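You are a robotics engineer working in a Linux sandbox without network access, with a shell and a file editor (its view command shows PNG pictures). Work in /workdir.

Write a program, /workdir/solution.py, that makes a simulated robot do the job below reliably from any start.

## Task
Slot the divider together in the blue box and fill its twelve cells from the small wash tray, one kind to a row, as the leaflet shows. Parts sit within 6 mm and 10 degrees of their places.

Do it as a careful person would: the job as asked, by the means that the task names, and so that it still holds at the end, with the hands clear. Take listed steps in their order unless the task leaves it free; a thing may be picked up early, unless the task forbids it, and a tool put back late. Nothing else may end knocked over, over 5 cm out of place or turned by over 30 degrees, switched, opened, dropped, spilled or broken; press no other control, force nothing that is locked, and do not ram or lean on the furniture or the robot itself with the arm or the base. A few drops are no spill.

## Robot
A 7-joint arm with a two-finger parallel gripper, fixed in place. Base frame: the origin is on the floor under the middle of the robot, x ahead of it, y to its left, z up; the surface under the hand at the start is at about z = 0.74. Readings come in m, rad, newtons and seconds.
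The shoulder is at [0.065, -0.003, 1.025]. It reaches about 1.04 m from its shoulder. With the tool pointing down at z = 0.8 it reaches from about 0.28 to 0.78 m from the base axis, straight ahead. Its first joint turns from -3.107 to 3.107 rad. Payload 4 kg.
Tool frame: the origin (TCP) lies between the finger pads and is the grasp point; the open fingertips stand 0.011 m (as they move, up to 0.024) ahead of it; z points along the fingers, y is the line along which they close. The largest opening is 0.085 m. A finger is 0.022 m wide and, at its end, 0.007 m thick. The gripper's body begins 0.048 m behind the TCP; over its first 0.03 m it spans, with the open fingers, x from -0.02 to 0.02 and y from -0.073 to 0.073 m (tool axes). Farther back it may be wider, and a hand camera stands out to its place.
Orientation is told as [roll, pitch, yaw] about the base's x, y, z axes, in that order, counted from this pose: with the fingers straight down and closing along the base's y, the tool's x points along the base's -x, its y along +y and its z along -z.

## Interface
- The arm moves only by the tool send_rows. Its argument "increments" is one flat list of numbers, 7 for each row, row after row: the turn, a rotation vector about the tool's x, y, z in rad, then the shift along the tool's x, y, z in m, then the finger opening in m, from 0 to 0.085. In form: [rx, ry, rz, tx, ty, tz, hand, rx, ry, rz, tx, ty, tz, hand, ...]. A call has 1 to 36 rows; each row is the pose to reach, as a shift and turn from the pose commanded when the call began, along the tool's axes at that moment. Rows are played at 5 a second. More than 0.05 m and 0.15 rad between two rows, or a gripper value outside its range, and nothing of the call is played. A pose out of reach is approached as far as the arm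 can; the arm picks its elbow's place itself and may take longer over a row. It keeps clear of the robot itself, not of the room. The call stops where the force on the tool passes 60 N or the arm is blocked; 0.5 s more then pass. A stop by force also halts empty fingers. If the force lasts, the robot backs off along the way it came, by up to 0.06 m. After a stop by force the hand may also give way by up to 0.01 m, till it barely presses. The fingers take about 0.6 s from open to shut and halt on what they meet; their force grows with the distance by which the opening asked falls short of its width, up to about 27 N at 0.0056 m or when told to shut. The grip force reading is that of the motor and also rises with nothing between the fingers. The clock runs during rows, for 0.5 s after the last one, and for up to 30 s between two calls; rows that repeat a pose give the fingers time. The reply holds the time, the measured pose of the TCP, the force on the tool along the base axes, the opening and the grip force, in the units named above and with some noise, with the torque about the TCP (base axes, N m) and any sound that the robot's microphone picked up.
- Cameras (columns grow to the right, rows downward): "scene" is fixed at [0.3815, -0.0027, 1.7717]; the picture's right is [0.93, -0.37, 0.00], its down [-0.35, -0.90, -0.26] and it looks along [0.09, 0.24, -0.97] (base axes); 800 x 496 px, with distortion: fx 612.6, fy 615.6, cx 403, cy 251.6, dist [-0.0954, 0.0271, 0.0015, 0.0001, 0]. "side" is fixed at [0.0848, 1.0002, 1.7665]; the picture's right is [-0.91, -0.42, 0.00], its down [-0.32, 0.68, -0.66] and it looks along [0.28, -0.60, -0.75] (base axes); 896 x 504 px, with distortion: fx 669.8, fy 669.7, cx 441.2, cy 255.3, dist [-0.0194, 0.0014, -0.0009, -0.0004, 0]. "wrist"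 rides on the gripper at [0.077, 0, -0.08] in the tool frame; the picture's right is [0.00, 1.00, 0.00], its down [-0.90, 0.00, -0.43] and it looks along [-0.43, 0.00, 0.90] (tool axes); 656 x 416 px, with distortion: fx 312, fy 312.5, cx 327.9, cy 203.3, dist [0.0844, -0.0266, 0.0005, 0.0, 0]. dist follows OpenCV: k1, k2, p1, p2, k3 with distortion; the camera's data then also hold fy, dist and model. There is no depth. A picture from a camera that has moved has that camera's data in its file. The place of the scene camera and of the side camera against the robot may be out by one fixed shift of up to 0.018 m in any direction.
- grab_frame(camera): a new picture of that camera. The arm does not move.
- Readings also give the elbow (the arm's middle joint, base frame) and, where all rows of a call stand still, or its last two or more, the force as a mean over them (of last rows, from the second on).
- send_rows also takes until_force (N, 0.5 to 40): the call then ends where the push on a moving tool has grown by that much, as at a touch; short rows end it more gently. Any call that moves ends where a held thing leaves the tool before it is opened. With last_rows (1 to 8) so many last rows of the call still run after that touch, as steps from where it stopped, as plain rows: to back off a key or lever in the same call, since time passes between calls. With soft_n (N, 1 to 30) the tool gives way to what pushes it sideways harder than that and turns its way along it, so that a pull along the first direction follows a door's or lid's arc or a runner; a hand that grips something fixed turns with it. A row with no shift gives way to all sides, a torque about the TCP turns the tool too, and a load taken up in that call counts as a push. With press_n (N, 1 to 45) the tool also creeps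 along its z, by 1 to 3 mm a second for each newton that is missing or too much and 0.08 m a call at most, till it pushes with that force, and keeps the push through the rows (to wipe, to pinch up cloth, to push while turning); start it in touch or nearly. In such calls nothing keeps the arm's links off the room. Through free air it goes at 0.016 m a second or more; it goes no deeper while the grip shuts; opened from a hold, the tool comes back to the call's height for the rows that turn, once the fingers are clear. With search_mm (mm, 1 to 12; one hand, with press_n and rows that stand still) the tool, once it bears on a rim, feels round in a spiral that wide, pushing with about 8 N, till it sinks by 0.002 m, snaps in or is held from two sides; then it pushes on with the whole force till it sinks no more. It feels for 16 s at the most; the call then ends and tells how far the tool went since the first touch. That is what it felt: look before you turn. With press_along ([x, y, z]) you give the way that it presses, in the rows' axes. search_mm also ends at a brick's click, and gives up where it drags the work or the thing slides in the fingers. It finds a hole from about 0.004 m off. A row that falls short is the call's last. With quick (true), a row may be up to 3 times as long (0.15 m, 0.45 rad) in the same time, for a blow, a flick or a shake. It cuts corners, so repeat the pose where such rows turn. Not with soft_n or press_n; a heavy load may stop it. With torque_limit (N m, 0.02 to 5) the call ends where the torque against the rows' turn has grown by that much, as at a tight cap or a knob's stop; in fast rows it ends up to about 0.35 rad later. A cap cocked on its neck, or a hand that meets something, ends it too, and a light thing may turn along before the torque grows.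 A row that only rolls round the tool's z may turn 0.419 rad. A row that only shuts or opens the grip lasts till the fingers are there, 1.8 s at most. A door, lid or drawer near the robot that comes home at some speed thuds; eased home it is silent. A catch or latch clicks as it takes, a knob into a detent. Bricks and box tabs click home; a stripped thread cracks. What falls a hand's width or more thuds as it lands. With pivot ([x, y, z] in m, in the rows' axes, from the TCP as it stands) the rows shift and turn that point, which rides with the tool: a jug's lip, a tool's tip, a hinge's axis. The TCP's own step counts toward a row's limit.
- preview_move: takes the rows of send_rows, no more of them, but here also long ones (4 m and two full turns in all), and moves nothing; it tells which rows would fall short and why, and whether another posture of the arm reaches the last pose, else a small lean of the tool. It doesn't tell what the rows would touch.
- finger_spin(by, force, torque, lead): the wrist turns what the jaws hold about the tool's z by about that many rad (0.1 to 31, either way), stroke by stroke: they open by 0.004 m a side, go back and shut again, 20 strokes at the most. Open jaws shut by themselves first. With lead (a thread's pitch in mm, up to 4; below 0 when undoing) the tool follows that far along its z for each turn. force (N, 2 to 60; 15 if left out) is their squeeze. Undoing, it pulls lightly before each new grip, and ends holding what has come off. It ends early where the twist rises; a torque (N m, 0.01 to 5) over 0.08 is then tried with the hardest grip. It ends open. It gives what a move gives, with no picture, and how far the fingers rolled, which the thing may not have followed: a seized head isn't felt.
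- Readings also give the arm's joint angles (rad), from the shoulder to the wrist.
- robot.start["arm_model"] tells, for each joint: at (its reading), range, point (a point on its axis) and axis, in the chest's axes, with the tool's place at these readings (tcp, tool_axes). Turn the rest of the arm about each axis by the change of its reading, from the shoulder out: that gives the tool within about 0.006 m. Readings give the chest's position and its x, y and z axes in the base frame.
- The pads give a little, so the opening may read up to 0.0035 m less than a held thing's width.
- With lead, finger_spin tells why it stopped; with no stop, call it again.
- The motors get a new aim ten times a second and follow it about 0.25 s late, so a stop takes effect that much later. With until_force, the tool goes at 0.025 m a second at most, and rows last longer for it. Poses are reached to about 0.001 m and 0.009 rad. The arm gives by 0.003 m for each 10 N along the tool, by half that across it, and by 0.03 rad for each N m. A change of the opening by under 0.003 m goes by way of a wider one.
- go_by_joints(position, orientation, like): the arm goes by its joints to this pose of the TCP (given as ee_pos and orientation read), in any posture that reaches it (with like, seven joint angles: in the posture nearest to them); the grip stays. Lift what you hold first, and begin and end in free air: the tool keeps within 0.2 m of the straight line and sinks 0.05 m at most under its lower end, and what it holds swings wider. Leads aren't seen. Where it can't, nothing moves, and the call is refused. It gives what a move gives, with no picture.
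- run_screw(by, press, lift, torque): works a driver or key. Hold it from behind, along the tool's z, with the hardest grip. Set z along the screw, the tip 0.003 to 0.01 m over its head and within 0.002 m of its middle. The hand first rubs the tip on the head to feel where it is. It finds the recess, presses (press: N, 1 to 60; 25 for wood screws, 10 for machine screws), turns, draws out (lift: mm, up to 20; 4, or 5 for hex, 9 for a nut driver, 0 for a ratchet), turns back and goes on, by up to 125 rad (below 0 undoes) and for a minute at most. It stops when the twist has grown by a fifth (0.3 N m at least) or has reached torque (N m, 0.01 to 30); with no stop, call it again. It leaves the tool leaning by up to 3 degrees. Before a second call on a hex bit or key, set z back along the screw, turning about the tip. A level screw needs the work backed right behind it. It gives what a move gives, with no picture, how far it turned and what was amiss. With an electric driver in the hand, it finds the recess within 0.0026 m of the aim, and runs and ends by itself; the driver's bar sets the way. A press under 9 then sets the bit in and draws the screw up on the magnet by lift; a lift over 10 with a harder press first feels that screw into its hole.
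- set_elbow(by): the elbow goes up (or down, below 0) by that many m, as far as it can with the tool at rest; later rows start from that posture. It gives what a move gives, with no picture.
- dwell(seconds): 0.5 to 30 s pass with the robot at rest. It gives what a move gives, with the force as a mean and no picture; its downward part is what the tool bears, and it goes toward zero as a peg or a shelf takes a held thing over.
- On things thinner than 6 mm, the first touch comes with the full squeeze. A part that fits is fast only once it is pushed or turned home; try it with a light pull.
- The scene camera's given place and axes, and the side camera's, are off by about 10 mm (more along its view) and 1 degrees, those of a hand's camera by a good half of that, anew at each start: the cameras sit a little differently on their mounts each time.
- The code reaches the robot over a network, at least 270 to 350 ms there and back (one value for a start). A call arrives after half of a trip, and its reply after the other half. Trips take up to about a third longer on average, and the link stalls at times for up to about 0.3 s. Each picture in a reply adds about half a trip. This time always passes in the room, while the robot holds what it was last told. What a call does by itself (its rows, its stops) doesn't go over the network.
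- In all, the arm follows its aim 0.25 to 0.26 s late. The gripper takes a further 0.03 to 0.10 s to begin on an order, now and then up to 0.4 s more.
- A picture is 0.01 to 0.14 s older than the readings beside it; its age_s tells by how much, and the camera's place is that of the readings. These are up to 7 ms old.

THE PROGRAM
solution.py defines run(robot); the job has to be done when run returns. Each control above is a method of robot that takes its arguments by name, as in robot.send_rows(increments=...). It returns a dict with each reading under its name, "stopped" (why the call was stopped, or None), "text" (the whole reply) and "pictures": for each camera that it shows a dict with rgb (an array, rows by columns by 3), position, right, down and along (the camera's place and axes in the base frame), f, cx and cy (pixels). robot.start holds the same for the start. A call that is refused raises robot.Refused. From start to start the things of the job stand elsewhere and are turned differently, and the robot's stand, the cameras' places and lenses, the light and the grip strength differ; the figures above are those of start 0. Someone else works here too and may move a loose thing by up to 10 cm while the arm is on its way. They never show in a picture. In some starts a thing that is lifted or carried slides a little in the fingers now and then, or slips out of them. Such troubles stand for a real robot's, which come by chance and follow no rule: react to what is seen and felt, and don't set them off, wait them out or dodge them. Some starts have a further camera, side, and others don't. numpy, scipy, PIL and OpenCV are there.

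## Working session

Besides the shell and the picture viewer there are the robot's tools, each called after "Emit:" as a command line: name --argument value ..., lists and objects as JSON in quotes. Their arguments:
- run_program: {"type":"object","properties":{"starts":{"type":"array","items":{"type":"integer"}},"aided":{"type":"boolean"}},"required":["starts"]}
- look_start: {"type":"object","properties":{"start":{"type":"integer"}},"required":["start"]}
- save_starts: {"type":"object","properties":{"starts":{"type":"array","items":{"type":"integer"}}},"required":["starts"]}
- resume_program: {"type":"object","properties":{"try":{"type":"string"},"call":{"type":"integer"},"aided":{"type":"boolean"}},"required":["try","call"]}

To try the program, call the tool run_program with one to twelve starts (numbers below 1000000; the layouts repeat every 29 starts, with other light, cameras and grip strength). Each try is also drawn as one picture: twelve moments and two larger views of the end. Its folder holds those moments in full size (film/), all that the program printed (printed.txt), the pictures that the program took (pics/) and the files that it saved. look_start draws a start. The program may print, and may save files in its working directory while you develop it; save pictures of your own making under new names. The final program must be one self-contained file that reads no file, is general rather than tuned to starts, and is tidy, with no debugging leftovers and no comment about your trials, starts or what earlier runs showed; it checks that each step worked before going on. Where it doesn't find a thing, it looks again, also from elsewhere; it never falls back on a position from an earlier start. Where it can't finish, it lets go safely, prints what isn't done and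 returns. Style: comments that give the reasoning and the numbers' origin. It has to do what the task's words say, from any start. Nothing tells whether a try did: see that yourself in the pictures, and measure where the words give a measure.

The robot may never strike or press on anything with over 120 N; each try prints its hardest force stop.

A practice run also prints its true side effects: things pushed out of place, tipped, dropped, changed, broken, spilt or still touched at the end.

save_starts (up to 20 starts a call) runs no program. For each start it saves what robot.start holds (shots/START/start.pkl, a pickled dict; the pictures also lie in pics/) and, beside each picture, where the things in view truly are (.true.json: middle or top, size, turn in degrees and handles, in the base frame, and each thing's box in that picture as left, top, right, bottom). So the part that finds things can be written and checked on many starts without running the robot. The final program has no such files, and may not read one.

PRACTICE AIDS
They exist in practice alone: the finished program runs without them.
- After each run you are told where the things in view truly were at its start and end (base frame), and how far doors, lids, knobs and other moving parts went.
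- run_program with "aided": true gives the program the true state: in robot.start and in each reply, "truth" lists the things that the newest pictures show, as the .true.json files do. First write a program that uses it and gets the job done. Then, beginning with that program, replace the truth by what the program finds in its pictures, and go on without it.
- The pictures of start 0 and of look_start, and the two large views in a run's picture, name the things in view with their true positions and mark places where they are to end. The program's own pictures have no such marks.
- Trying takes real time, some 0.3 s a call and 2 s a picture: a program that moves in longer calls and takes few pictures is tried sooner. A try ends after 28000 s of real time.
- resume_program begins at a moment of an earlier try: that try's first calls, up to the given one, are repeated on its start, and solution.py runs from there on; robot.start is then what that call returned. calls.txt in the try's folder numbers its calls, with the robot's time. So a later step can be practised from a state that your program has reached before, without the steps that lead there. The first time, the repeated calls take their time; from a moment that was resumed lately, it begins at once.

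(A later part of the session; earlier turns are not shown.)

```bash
    cv2.fillConvexPoly(image, hull, value, cv2.LINE_8, 4)


def is_bench(a, b):
    """The bench's dull green has about three quarters as much red as green, and as much blue as green."""
    return (a < -0.13) & (a > -0.55) & (abs(b) < 0.15) & (a + b < -0.17)


class View:
    """A picture with its camera. `fix` is a shift and a turn, in the camera's axes, that sets its mount right."""

    def __init__(self, picture, fix=(0.0,) * 6):
        self.rgb = np.ascontiguousarray(picture["rgb"])
        self.height, self.width = self.rgb.shape[:2]
        self.focal = np.array([picture["f"], picture.get("fy", picture["f"])])
        self.centre = np.array([picture["cx"], picture["cy"]])
        self.dist = np.array(picture.get("dist", np.zeros(5)), float)
        self.p0 = np.array(picture["position"], float)
        u, _, vt = np.linalg.svd(np.c_[picture["right"], picture["down"], picture["along"]])
        self.R0 = u @ vt  # the given axes are rounded; this is the nearest true rotation
        self.correct(fix)

    def correct(self, fix):
        self.p = self.p0 + self.R0 @ fix[:3]
        self.R = self.R0 @ turn(fix[3:6])
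        return self

    def project(self, points):
        """The pixels of points. Those far outside the view are held at its side, where the lens model still holds."""
        q = (np.asarray(points) - self.p) @ self.R
        depth = np.maximum(q[..., 2], 1e-3)
        x, y = np.clip(q[..., 0] / depth, -1.5, 1.5), np.clip(q[..., 1] / depth, -1.2, 1.2)
        k1, k2, p1, p2, k3 = self.dist
        r2 = x * x + y * y
        gain = 1 + r2 * (k1 + r2 * (k2 + r2 * k3))
        u = x * gain + 2 * p1 * x * y + p2 * (r2 + 2 * x * x)
        v = y * gain + 2 * p2 * x * y + p1 * (r2 + 2 * y * y)
        return np.stack([u, v], -1) * self.focal + self.centre

    def on_level(self, pixels, z):
        """Where the rays through a list of pixels meet the height z."""
        flat = ((np.asarray(pixels, float) - self.centre) / self.focal).reshape(-1, 1, 2)
        ideal = cv2.undistortPointsIter(flat, np.eye(3), self.dist, None, None, (3, 20, 1e-9))[:, 0]
        rays = unit(np.c_[ideal, np.ones(len(ideal))]) @ self.R.T
        return self.p + rays * ((z - self.p[2]) / np.minimum(rays[:, 2:], -1e-3))

    def chroma(self):
        """log(red / green) and log(blue / green), which shade leaves alone; the 10 calms the grain of dark pixels."""
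        log = np.log(self.rgb.astype(np.float32) + 10)
        return log[..., 0] - log[..., 1], log[..., 2] - log[..., 1]


class HandView(View):
    """A picture of the wrist camera, with masks from 0 to 1 for the colours of the job.

    `clear` is where the fingers do not hide the view; `screens` are solids that may hide the thing looked for.
    """

    def __init__(self, picture, fix, opening):
        super().__init__(picture, fix)
        self.tints, self.screens = {}, []
        R = self.R0 @ CAMERA_AXES.T
        self.tool = (self.p0 - R @ CAMERA_AT, R)
        hand = np.zeros((self.height, self.width), np.uint8)
        for finger in self.project(finger_points(opening) @ R.T + self.tool[0]).reshape(2, 18, -1, 2):
            for k in range(finger.shape[1] - 1):
                fill_hull(hand, finger[:, k:k + 2], 1)
        self.clear = 1 - cv2.dilate(hand, np.ones((7, 7))).astype(np.float32)

        # The bench serves as a colour card: it is brought to a chroma of (-0.27, 0) and a brightness of 1.
        a, b = (cv2.GaussianBlur(c, (0, 0), 0.7) for c in self.chroma())
        bright = self.rgb.mean(2, dtype=np.float32)
        bench = is_bench(a, b)
        if bench.mean() > 0.03:
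            a, b = a - np.median(a[bench]) - 0.27, b - np.median(b[bench])
            bright /= np.median(bright[bench])
        # Each ramp lies between the bench's chroma and the colour's own. Brass and the tan strips both lack blue.
        self.red = ramp(a + 0.3 * b, 0.15, 0.4) * ramp(a, 0.15, 0.3)
        self.green = ramp(-a, 0.45, 0.65) * ramp(-b, 0.03, 0.12)
        self.part = np.maximum.reduce([ramp(-b, 0.12, 0.3), self.red, self.green])
        self.brass = self.part - np.maximum(self.red, self.green)
        self.bench = (is_bench(a - 0.06, b) & (bright > 0.35)).astype(np.float32)
        self.white = ramp(bright, 1.1, 1.25) * (1 - self.bench)

    def tint(self, colour):
        if colour not in self.tints:
            self.tints[colour] = self.rgb.astype(np.float32) @ np.array(TINTS[colour], np.float32)
        return self.tints[colour]

    def shows(self, pixels):
        return sample(self.clear, pixels) > 0.99

    def silhouette(self, things, margin):
        mask = np.zeros((self.height, self.width), np.uint8)
        for thing in things:
            for corners, _ in SHAPES[thing.kind]:
                fill_hull(mask, self.project(thing.at(corners)), 1)
        return cv2.dilate(mask, np.ones((2 * margin + 1,) * 2)).astype(np.float32)

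    def screened(self, points, solids):
        """Which points are hidden by a solid? Parts are 6 cm high, so that much of each line of sight is tried."""
        sight = points + np.arange(0.002, 0.06, 0.002)[:, None, None] * unit(self.p - points)
        hidden = np.zeros(len(points), bool)
        for solid in near_to(solids, sight.reshape(-1, 3), 0):
            hidden |= (solid.distance(sight) < 0).any(0)
        return hidden


def explain(views, things):
    """Mark in each view the pixels that these things do not account for (`open`) and the parts among them (`news`)."""
    for view in views:
        view.open = view.clear * (1 - view.silhouette(things, 1) * view.part)
        view.news = view.open * view.part
EOF
cat > src/e_things.py <<'EOF'


# ======================================================================================================================
# Fitting a thing to pictures
# ======================================================================================================================

Piece = collections.namedtuple("Piece", "corners pixels lengths normals colour depth")


def piece_in(view, thing, corners, colour):
    """A convex piece of a thing as the view shows it: the corners and sides of its hull, in their order."""
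    pixels = view.project(thing.at(corners))
    order = cv2.convexHull(pixels.astype(np.float32), returnPoints=False)[:, 0]
    sides = np.roll(pixels[order], -1, axis=0) - pixels[order]
    return Piece(corners[order], pixels[order], np.linalg.norm(sides, axis=1), unit(sides[:, ::-1] * [1, -1] + 1e-12),
                 colour, np.linalg.norm(thing.at(corners.mean(0)) - view.p))


def outline(view, thing, fine=True):
    """Yields the edges that the thing should show: points on it, their pixels, outward normals, the colour inside.

    A fine outline of the box is its rim alone, since its foot is rounded and lies in shade.
    """
    if thing.kind in BORDERS:
        corners, colour = BORDERS[thing.kind]
        sides = np.linspace(corners[:-1], corners[1:], 121)
        points, onward = sides[:-1].reshape(-1, 3), sides[1:].reshape(-1, 3)
        pixels = view.project(thing.at(points))
        yield points, pixels, unit(view.project(thing.at(onward)) - pixels + 1e-9)[:, ::-1] * [1, -1], colour
        return
    pieces = [piece_in(view, thing, *shape) for shape in SHAPES[thing.kind] + BORES.get(thing.kind, [])]
    for piece in pieces:
        along = np.r_[0, np.cumsum(piece.lengths)]  # a point every 2.5 pixels, 300 at the most
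        where = np.interp(np.arange(0, along[-1], max(2.5, along[-1] / 300)), along, np.arange(len(along)))
        side, share = where.astype(int), (where % 1)[:, None]
        points = piece.corners[side] * (1 - share) + np.roll(piece.corners, -1, axis=0)[side] * share
        pixels = view.project(thing.at(points))
        free = points[:, 2] > (piece.corners[:, 2].max() - 1e-4 if fine and thing.kind == "box" else -1)
        for other in pieces:  # no edge shows behind another piece, nor of brass against brass
            if other is not piece and (piece.colour == "brass" or other.depth < piece.depth):
                free &= np.einsum("nkc,kc->nk", pixels[:, None] - other.pixels, other.normals).max(1) > 1.5
        if view.screens and free.any():
            free &= ~view.screened(thing.at(points), view.screens)
        if free.any():
            yield points[free], pixels[free], piece.normals[side][free], piece.colour


def find_edges(view, colour, pixels, normals, reach):
    """Along each normal, within `reach` pixels: is there a clear fall of the colour, and where is it steepest?"""
    steps = np.arange(-reach - 3, reach + 3.1, 0.5)  # 3 pixels (6 steps) to spare for the filter
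    grid = pixels[:, None] + steps[:, None] * normals[:, None]
    fall = -2 * ndimage.gaussian_filter1d(sample(view.tint(colour), grid), 2.0, axis=1, order=1, mode="nearest")
    clear = ndimage.minimum_filter1d(sample(view.clear, grid), 9, axis=1) > 0.99
    rows, best = np.arange(len(pixels)), fall[:, 6:-6].argmax(1) + 6
    before, peak, after = (fall[rows, best + k] for k in (-1, 0, 1))
    offset = steps[best] + 0.25 * (after - before) / np.maximum(2 * peak - before - after, 1e-6)  # top of a parabola
    steep = (peak > 4) & (peak >= np.maximum(before, after))  # 4 levels a pixel is more than grain gives
    return steep & clear[rows, best] & clear[:, len(steps) // 2], pixels + offset[:, None] * normals


def match_outline(view, thing, reach):
    """Rows of: a point on the thing, the pixel where its edge was found, the edge's normal."""
    matches = [np.zeros((0, 7))]
    for points, pixels, normals, colour in outline(view, thing, fine=reach < 8):
        found, edge = find_edges(view, colour, pixels, normals, reach)
        matches.append(np.c_[points, edge, normals][found])
    return np.vstack(matches)


def misses(view, thing, match):
    return np.sum((view.project(thing.at(match[:, :3])) - match[:, 3:5]) * match[:, 5:], 1)


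def freedom(shift, rise, yaw, lean=0.0):
    """The ways in which a fit may move a thing, each as large as its error is expected to be."""
    spread = np.array([shift, shift, rise, lean, lean, yaw])
    return np.diag(spread)[spread > 0]


def refine(thing, views, free, reaches):
    """Draw the thing's outline onto the nearest edges, looking less far (pixels) in each round."""
    x = np.zeros(len(free))
    for reach in reaches:
        matches = [match_outline(view, thing.moved(x @ free), reach) for view in views]
        scale = reach / 6

        def residuals(x):
            # A Cauchy loss lets false edges go; a weak pull to the first guess holds what the edges leave open.
            guess = thing.moved(x @ free)
            miss = np.concatenate([misses(view, guess, match) for view, match in zip(views, matches)])
            return np.r_[scale * np.sign(miss) * np.sqrt(np.log1p((miss / scale) ** 2)), 0.5 * x]
        x = least_squares(residuals, x, ftol=1e-4, max_nfev=15).x
    return thing.moved(x @ free)


def calibrate(box, views):
    """Fit the box and the camera's mount together: only with the right mount do views from all sides agree."""
    x = np.zeros(9)  # in units of 10 mm and 10 mrad
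    free = freedom(0.01, 0, 0.01)
    for reach in (20, 10, 4, 3):  # a mount that is off by 6 mm and 0.6 degrees shifts near edges by 10 to 15 pixels
        matches = [match_outline(view.correct(x[3:] * 0.01), box.moved(x[:3] @ free), reach) for view in views]

        def residuals(x):
            guess = box.moved(x[:3] @ free)
            return np.concatenate([misses(v.correct(x[3:] * 0.01), guess, m) for v, m in zip(views, matches)])
        x = least_squares(residuals, x, loss="cauchy", f_scale=reach / 8, ftol=1e-5).x
    return box.moved(x[:3] @ free), x[3:] * 0.01


def agreement(thing, views):
    """The share of the thing's visible outline that has an edge of its colour within about a pixel."""
    good = sum(np.sum(abs(misses(view, thing, match_outline(view, thing, 3))) < 1.2) for view in views)
    seen = sum(np.sum(view.shows(pixels)) for view in views for _, pixels, _, _ in outline(view, thing))
    return good / max(seen, 20)


def overlap(thing, views):
    """Let the open pixels under the thing vote: its own colour for it, bench against it, another part's neither.

    Returns the sum of the votes, weighed by area in mm2, and their mean. Bench counts for less against a strip,
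    which has notches and may be half hidden by the rack.
    """
    total = area = 0.0
    for view in views:
        pieces = sorted(SHAPES[thing.kind], key=lambda shape: -np.linalg.norm(thing.at(shape[0].mean(0)) - view.p))
        hulls = [view.project(thing.at(corners)) for corners, _ in pieces]
        low, high = (np.clip(end(np.vstack(hulls), 0) + margin, 0, [view.width, view.height]).astype(int)
                     for end, margin in ((np.min, -1), (np.max, 2)))
        if (high - low).min() < 2:
            continue
        window = np.s_[low[1]:high[1], low[0]:high[0]]
        label = np.zeros((high - low)[::-1], np.uint8)
        for k, hull in enumerate(hulls):
            fill_hull(label, hull - low, k + 1)
        weight = view.open[window] * (1000 * np.linalg.norm(thing.p - view.p) / view.focal[0]) ** 2
        for k, (_, colour) in enumerate(pieces):
            vote = view.part[window] + getattr(view, colour)[window] - (0.6 if thing.is_strip else 1.1)
            total += np.sum((weight * vote)[label == k + 1])
        area += np.sum(weight[label > 0])
    return total, total / max(area, 500)


def merit(thing, views):
    """Ranks rival fits by both their edges and the area that they account for."""
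    return agreement(thing, views) * max(overlap(thing, views)[0], 1) ** 0.5


def is_there(part, views, least):
    """Edges and colours must both speak for a part; with two thirds of its edges found, less colour will do."""
    score = agreement(part, views)
    return score > least and overlap(part, views)[1] > (0.15 if score < 0.68 else 0.0)


def climb(thing, views, steps):
    """A coarse fit: take steps (shifts and turns in the thing's axes) for as long as the overlap grows."""
    steps = np.diag(steps)[np.nonzero(steps)]
    best = overlap(thing, views)[0]
    for scale in (1, 1, 0.5, 0.25):
        for step in np.vstack([steps, -steps]) * scale:
            for _ in range(8):
                guess = thing.moved(np.r_[thing.R @ step[:3], thing.R @ step[3:]])
                score = overlap(guess, views)[0]
                if score <= best:
                    break
                thing, best = guess, score
    return thing


def hex_contrast(part, view, spins):
    """For each spin of a fitting about its axis: how much contrast lies along the visible edges of its hexagon?

    These edges are partly brass against brass, so any change of colour counts.
    """
    radius, low, high, _ = HEXAGON
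    corners = np.array([prism(radius, low, high, 6) @ about_z(-spin) for spin in spins])
    along = corners[:, [1, 2, 3, 4, 5, 0, 7, 8, 9, 10, 11, 6]] - corners
    points = np.hstack([corners + share * along for share in np.linspace(0.1, 0.9, 6)])
    along = np.tile(along, (1, 6, 1))
    sight = part.local(view.p) - points
    pixels = view.project(part.at(points))
    seen = (np.sum(np.cross(along, UP) * sight, 2) > 0) | (sight[..., 2] * (points[..., 2] - (low + high) / 2) > 0)
    seen &= view.shows(pixels)
    if seen.sum(1).min() < 4:
        return np.zeros(len(spins))
    seen[seen] = ~view.screened(part.at(points[seen]), view.screens + [s for s in part.solids() if s.half[0] < radius])
    across = 0.7 * unit(view.project(part.at(points + 0.05 * along)) - pixels)[..., ::-1] * [1, -1]
    image = cv2.GaussianBlur(view.rgb.astype(np.float32), (0, 0), 0.6)
    scores = []
    for shift in itertools.product(np.arange(-2, 2.1, 0.5), repeat=2):  # the part's place may be off by 2 pixels
        step = np.linalg.norm(sample(image, pixels + shift + across) - sample(image, pixels + shift - across), axis=2)
        scores.append(np.sum(np.sqrt(step) * seen, 1) / np.maximum(seen.sum(1), 4))
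    return np.max(scores, 0) * seen.mean()


def turn_to_hex(part, views, span=30):
    """Spin a fitting by up to `span` degrees either way until its hexagon fits."""
    spins = np.linspace(-span, span, 31) * DEG
    scores = ndimage.gaussian_filter1d(sum(hex_contrast(part, view, spins) for view in views), 0.8)
    return Thing(part.kind, part.p, part.R @ about_z(spins[np.argmax(scores - 1e-6 * abs(spins))]))


def sharpen(part, views, free, reaches):
    """A fine fit. A fitting's place and spin depend on each other, so they are fitted in turn."""
    part = refine(part, views, free, reaches)
    if part.is_strip:
        return part
    return turn_to_hex(refine(turn_to_hex(part, views), views, free, (3,)), views, 10)


def fit_standing(guesses, views):
    """The best fit among upright parts of different kinds at one spot."""
    if guesses[0].is_strip:
        fits = [refine(climb(guess, views, [0.008, 0.002, 0, 0, 0, 0]), views, freedom(0.003, 0, 0.2), (5, 3))
                for guess in guesses]
        # A short strip fits a long one in all but its ends, so the long one wins a near tie.
        return max(fits, key=lambda fit: agreement(fit, views) + 0.06 * (fit.kind == "long strip"))
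    free = freedom(0.003, 0.002, 0.1)
    fits = [refine(climb(guess, views, [0.008, 0.008, 0, 0, 0, 0]), views, free, (4, 3)) for guess in guesses]
    part = sharpen(max(fits, key=lambda fit: merit(fit, views)), views, free, (3,))
    for level in (BENCH_Z, BENCH_Z + TRAY_FLOOR):
        if abs(part.p[2] - level) < TRAY_FLOOR / 2:
            part.p[2] = level
    return part


def fit_near(guesses, views):
    """The best fit among guesses that are nearly right but may be off in any way."""
    fits = [sharpen(guess, views, freedom(0.003, 0.003, 0.1, 0.1), (8, 6, 4, 3)) for guess in guesses]
    return max(fits, key=lambda fit: merit(fit, views))


def any_way_up(kinds, middle):
    """Guesses for a fallen part. A fitting that lies on its hexagon and its top leans by about 97 degrees."""
    guesses = []
    for kind in kinds:
        leans = (0, 45, 90) if kind in STRIP_HALF else (10, 55, 97, 135, 170)
        for lean, yaw in itertools.product(leans, range(0, 360, 20)):
            R = about_z(yaw * DEG) @ turn([lean * DEG, 0, 0])
            guesses.append(Thing(kind, middle - MIDDLE * R[:, 2], R))
    return guesses


def fit_fallen(guesses, views):
    """Fit the likeliest guess of each kind and lean coarsely, and the five best of these finely."""
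    ranked = sorted(guesses, key=lambda guess: overlap(guess, views)[0])
    likeliest = {(guess.kind, round(guess.lean, 1)): guess for guess in ranked}
    fits = [climb(guess, views, [0.016, 0.006, 0.006, 0.3, 0.12, 0.12] if guess.is_strip
                  else [0.006, 0.006, 0.006, 0.25, 0.25, 0]) for guess in likeliest.values()]
    return fit_near(sorted(fits, key=lambda fit: -overlap(fit, views)[0])[:5], views)


def notch_contrast(strip, views):
    """How unlike the strip are the places of its notches? Long strips are notched from above, short from below."""
    places, start = ((-0.042, 0, 0.042), 0.021) if strip.kind == "long strip" else ((-0.021, 0.021), 0.0)
    notches = np.array([[x, 0, start + z] for x in places for z in np.arange(0.003, 0.015, 0.002)])
    total = 0.0
    for view in views:
        pixels = view.project(strip.at([notches + [aside, 0, 0] for aside in (-0.007, 0, 0.007)]))
        left, notch, right = sample(view.rgb, pixels).astype(float)
        unlike = np.minimum(np.linalg.norm(notch - left, axis=1), np.linalg.norm(notch - right, axis=1))
        total += np.sum(unlike * sample(view.clear, pixels).min(0))
    return total


def by_notches(strip, views):
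    """A strip's outline does not tell its top from its foot; its notches do."""
    flipped = Thing(strip.kind, strip.at(STRIP_HEIGHT * UP), strip.R @ np.diag([1, -1, -1]))
    return max(strip, flipped, key=lambda either: notch_contrast(either, views))
EOF
cat > src/f_find.py <<'EOF'


# ======================================================================================================================
# Finding things on the bench
# ======================================================================================================================

# The bench's frame has its origin at the front right corner, x to the right and y to the back. Plans of the bench
# reach to the left past the arm's reach, in cells of 2 mm: a little over a pixel of a picture from 0.42 m.
PLAN_LENGTH, BENCH_DEPTH, CELL = 1.3, 0.55, 0.002


def find_bench(view):
    """The bench is the large green patch. It is narrowest from front to back, and its back is away from the robot."""
    mask = is_bench(*(cv2.blur(c, (3, 3)) for c in view.chroma())).astype(np.uint8)
    count, labels, stats, _ = cv2.connectedComponentsWithStats(cv2.morphologyEx(mask, cv2.MORPH_OPEN, np.ones((5, 5))))
    large = (stats[:, cv2.CC_STAT_AREA] > 600) & (np.arange(count) > 0)
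    rows, cols = np.nonzero(large[labels][::2, ::2])
    if not len(rows):
        return None
    points = view.on_level(np.c_[cols, rows] * 2.0, BENCH_Z)
    points = points[np.hypot(points[:, 0], points[:, 1]) < PLAN_LENGTH]
    hull = cv2.convexHull(points[:, :2].astype(np.float32))[:, 0]
    angles = bearing(points.mean(0)) + np.arange(-90, 90, 0.25) * DEG
    depths = np.ptp(hull @ np.array([np.cos(angles), np.sin(angles)]), axis=0)
    R = about_z(angles[depths.argmin()] - np.pi / 2)
    x, y, _ = (points @ R).T
    return Thing("bench", R @ [np.percentile(x, 99.8), np.percentile(y, 0.3), BENCH_Z], R)


def plan_grid(bench, height=0.0, step=CELL):
    x, y = np.meshgrid(np.arange(-PLAN_LENGTH, 0, step), np.arange(0, BENCH_DEPTH, step))
    return bench.at(np.dstack([x, y, np.full(x.shape, height)]))


def sightings(views, points, mask, boards=()):
    """The named mask of each view at these points, left out where the view does not show a point."""
    values = []
    for view in views:
        pixels = view.project(points)
        seen = view.shows(pixels)
        for board in boards:
            eye, local = board.local(view.p), board.local(points)
            behind = local[..., 1] * eye[1] < 0
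            through = eye + (local - eye) * (eye[1] / np.where(behind, eye[1] - local[..., 1], 1))[..., None]
            seen &= ~(behind & (abs(through[..., 0]) < BOARD_HALF + 0.005) & (through[..., 2] < BOARD_HEIGHT))
        values.append(np.ma.array(sample(getattr(view, mask), pixels), mask=~seen))
    return np.ma.stack(values)


def in_print(points, boards):
    """Which points are on or behind a leaflet? The parts drawn there must not be taken for real ones."""
    printed = np.zeros(points.shape[:-1], bool)
    for board in boards:
        local = board.local(points)
        printed |= (abs(local[..., 0]) < BOARD_HALF) & (local[..., 1] > -0.011)
    return printed


def respond(plan, pattern, angles):
    """How well the pattern matches the plan, for each angle and cell."""
    turned = (ndimage.rotate(pattern, -angle / DEG, reshape=False, order=1) for angle in angles)
    return np.array([cv2.filter2D(plan.astype(np.float32), -1, t, borderType=cv2.BORDER_CONSTANT) for t in turned])


def find_boards(bench, views):
    """A leaflet's foot is an edge 42 cm long (85 cells of 5 mm), with white behind it and bench before and beside."""
    grid = plan_grid(bench, step=0.005)
    white, bare = (sightings(views, grid, mask).mean(0).filled(0) for mask in ("white", "bench"))
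    pattern = np.zeros((121, 121), np.float32)
    pattern[54:66, 12:109] = -1
    pattern[60:66, 18:103] = 1
    angles = np.arange(-30, 31, 3) * DEG
    scores = respond(white - bare, pattern / abs(pattern).sum(), angles)
    scores[:, :len(grid) // 2] = 0  # it stands behind the work
    boards = []
    while scores.max() > 0.4:  # of 1 for a whole foot; things before it hide some
        k, row, col = np.unravel_index(scores.argmax(), scores.shape)
        board = Thing("board", grid[row, col], about_z(bench.yaw + angles[k]) @ turn([-BOARD_LEAN, 0, 0]))
        boards.append(refine(board, views, freedom(0.01, 0, 0.05), (16, 8, 4)))
        scores[:, :, max(col - 80, 0):col + 80] = 0
    return boards


def spot_box(view):
    """The (x, y, yaw) of a blue patch with the box's size and shape, or None. Other things are blue too."""
    a, b = view.chroma()
    blue = np.clip(b, 0.0, 0.6) + np.clip(-a - 0.3, 0, 0.4) * (b > 0)  # more blue, or less red, than the bench
    mask = cv2.morphologyEx((blue * view.clear > 0.4).astype(np.uint8), cv2.MORPH_OPEN, np.ones((2, 2)))
    mask = cv2.morphologyEx(mask, cv2.MORPH_CLOSE, np.ones((15, 15)))  # bridges the strips
    found = []
    for contour in cv2.findContours(mask, cv2.RETR_EXTERNAL, cv2.CHAIN_APPROX_NONE)[0]:
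        if len(contour) > 100:
            flat = view.on_level(cv2.convexHull(contour)[:, 0], BENCH_Z + BOX_HEIGHT)[:, :2].astype(np.float32)
            centre, size, angle = cv2.minAreaRect(flat)
            misfit = np.abs(np.sort(size)[::-1] - 2 * BOX_HALF - 0.004).max()  # a wall seen from outside adds to it
            if misfit < 0.018 and cv2.contourArea(flat) > 0.85 * size[0] * size[1]:
                found.append((misfit, [*centre, (angle + 90 * (size[0] < size[1])) * DEG]))
    return np.array(min(found)[1]) if found else None


def standing_guesses(bench, views, boards, box):
    """Lists of guesses for the upright parts outside the box.

    All parts stand through the heights of 38 to 46 mm, where rack and tray do not. Only a point inside a part has
    a part's colour from every side, so the mean over the views is a cut in which strips are lines and fittings dots.
    """
    grid = plan_grid(bench)
    seen = np.ma.concatenate([sightings(views, grid + z * UP, "part", boards) for z in (0.038, 0.046)])
    plan = seen.mean(0).filled(0) * (abs(box.local(grid)[..., :2]) > BOX_HALF).any(2)
    plan[in_print(grid + 0.042 * UP, boards)] = 0

    line = np.zeros((61, 61))  # a line about as long as a short strip, with nothing 8 mm to either side
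    line[[26, 30, 34], 2:-2] = np.c_[[-0.5, 1, -0.5]] / 57
    angles = np.arange(0, 180, 1.5) * DEG
    scores = respond(plan, line, angles)
    best, which = scores.max(0), scores.argmax(0)
    strips = []
    while best.max() > 0.3:  # the bars are low: every guess still has to pass a fit
        peak = np.unravel_index(best.argmax(), best.shape)
        foot, R = grid[peak] + RACK_FLOOR * UP, about_z(bench.yaw + angles[which[peak]])
        strips.append([Thing(kind, foot, R) for kind in STRIP_HALF])
        off = abs((grid - foot) @ R)
        best[(off < [0.11, 0.02, 1]).all(2)] = 0
        plan[(off < [0.11, 0.004, 1]).all(2)] *= 0.5

    best = ndimage.gaussian_filter(plan, 4) - 0.5 * ndimage.gaussian_filter(plan, 8)  # dots some 2 cm across
    peaks = (best > 0.28) & (best == ndimage.maximum_filter(best, 15))
    feet = grid[peaks][np.argsort(-best[peaks])]
    return [[Thing(kind, foot, np.eye(3)) for kind in PROFILES] for foot in feet] + strips


def unexplained_spots(bench, views, boards):
    """Yields points up to 8 cm over the bench that look like a part from all sides, but like no part known yet."""
    grid = np.concatenate([plan_grid(bench, z, 0.005)[:, :, None] for z in np.arange(0.003, 0.08, 0.011)], 2)
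    part, news = (sightings(views, grid, mask, boards) for mask in ("part", "news"))
    evidence = part.mean(0).filled(0) ** 4 * np.sqrt(news.mean(0).filled(0)) * (part.count(0) >= 2)
    evidence[in_print(grid, boards)] = 0
    best = ndimage.gaussian_filter(evidence, (2, 2, 0.5), mode="nearest")
    for _ in range(6):
        if best.max() < 0.1:
            return
        middle = grid[np.unravel_index(best.argmax(), best.shape)]
        yield middle
        best[np.linalg.norm((grid - middle)[..., :2], axis=3) < 2 * HEX_RADIUS] = 0


def find_parts(bench, views, boards, box, seated, vacant):
    """The parts for the vacant seats: first those that stand, then any that fell into a seat, then those that lie."""
    explain(views, seated)
    parts = []

    def missing():
        wanted, found = (collections.Counter(thing.kind for thing in things) for things in (vacant, parts))
        return list(wanted - found)

    def take(guesses, fit, least):
        near = [view for view in views if view.shows(view.project([guesses[0].middle]))[0]]
        if near:
            part = fit(guesses, near)
            part.dbg = (agreement(part, near), overlap(part, near)[1])  #DBG
            if fit is not fit_standing or .35 < part.dbg[0] < .6: say('      try', fit.__name__, part.kind, part.p, part.lean / DEG, np.array(part.dbg))  #DBG
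            new = all(np.linalg.norm(part.middle - other.middle) > 0.012 for other in seated + parts)
            if new and is_there(part, near, least):
                parts.append(part)
                explain(views, seated + parts)

    for guesses in standing_guesses(bench, views, boards, box):
        take(guesses, fit_standing, 0.56)
    for goal in vacant:
        kinds = [kind for kind in missing() if kind == goal.kind or {kind, goal.kind} <= set(PROFILES)]
        if kinds and overlap(goal, views)[1] > 0:
            take([Thing(kind, goal.p, goal.R) for kind in kinds], fit_near, 0.6)
    for middle in unexplained_spots(bench, views, boards) if missing() else ():
        if missing():
            take(any_way_up(missing(), middle), fit_fallen, 0.4)  # it may be half hidden by rack or tray
    return parts


class Patch:
    """An obstacle that fills the marked cells of a plan up to a height."""

    def __init__(self, bench, mask, height):
        self.bench, self.height, self.p, self.size = bench, height, bench.p, np.inf
        self.apart = ndimage.distance_transform_edt(~mask) * CELL

    def distance(self, points):
        local = self.bench.local(points) + [PLAN_LENGTH, 0, 0]
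        cell = np.clip(np.round(local[..., :2] / CELL), 0, np.array(self.apart.shape[::-1]) - 1).astype(int)
        beyond = np.linalg.norm(local[..., :2] - cell * CELL, axis=-1) - CELL
        return np.hypot(np.maximum(self.apart[cell[..., 1], cell[..., 0]], beyond),
                        np.maximum(local[..., 2] - self.height, 0))


class Clutter:
    """Whatever covers the bench and is not a known thing: chiefly rack and trays, which are about 3 cm high.

    `bulk` is all of it, `rims` its edges alone (for reaching into a tray), `room` each cell's distance from it.
    """

    def __init__(self, bench, views, things):
        self.grid = plan_grid(bench)
        known = np.zeros(self.grid.shape[:2], np.uint8)
        for thing in things:
            fill_hull(known, (bench.local(thing.corners())[:, :2] + [PLAN_LENGTH, 0]) / CELL, 1)

        def covered(height):
            """The cells through which no view sees bare bench at this height, and those that no view shows."""
            bare = sightings(views, self.grid + height * UP, "bench").max(0)
            mask = ndimage.binary_closing(bare.filled(1) < 0.5, np.ones((4, 4)))
            mask = ndimage.binary_fill_holes(mask) & (cv2.dilate(known, np.ones((3, 3))) == 0)
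            return ndimage.binary_fill_holes(ndimage.binary_opening(mask, np.ones((5, 5)))), np.ma.getmaskarray(bare)

        (low, unseen), (high, _) = covered(0.001), covered(0.024)
        self.bulk = Patch(bench, low | high, 0.032)
        self.rims = Patch(bench, high & ~ndimage.binary_erosion(high, iterations=3), 0.03)
        self.room = ndimage.distance_transform_edt(np.pad(~(low | unseen), 1))[1:-1, 1:-1] * CELL
EOF
```

```text
(no output)
```

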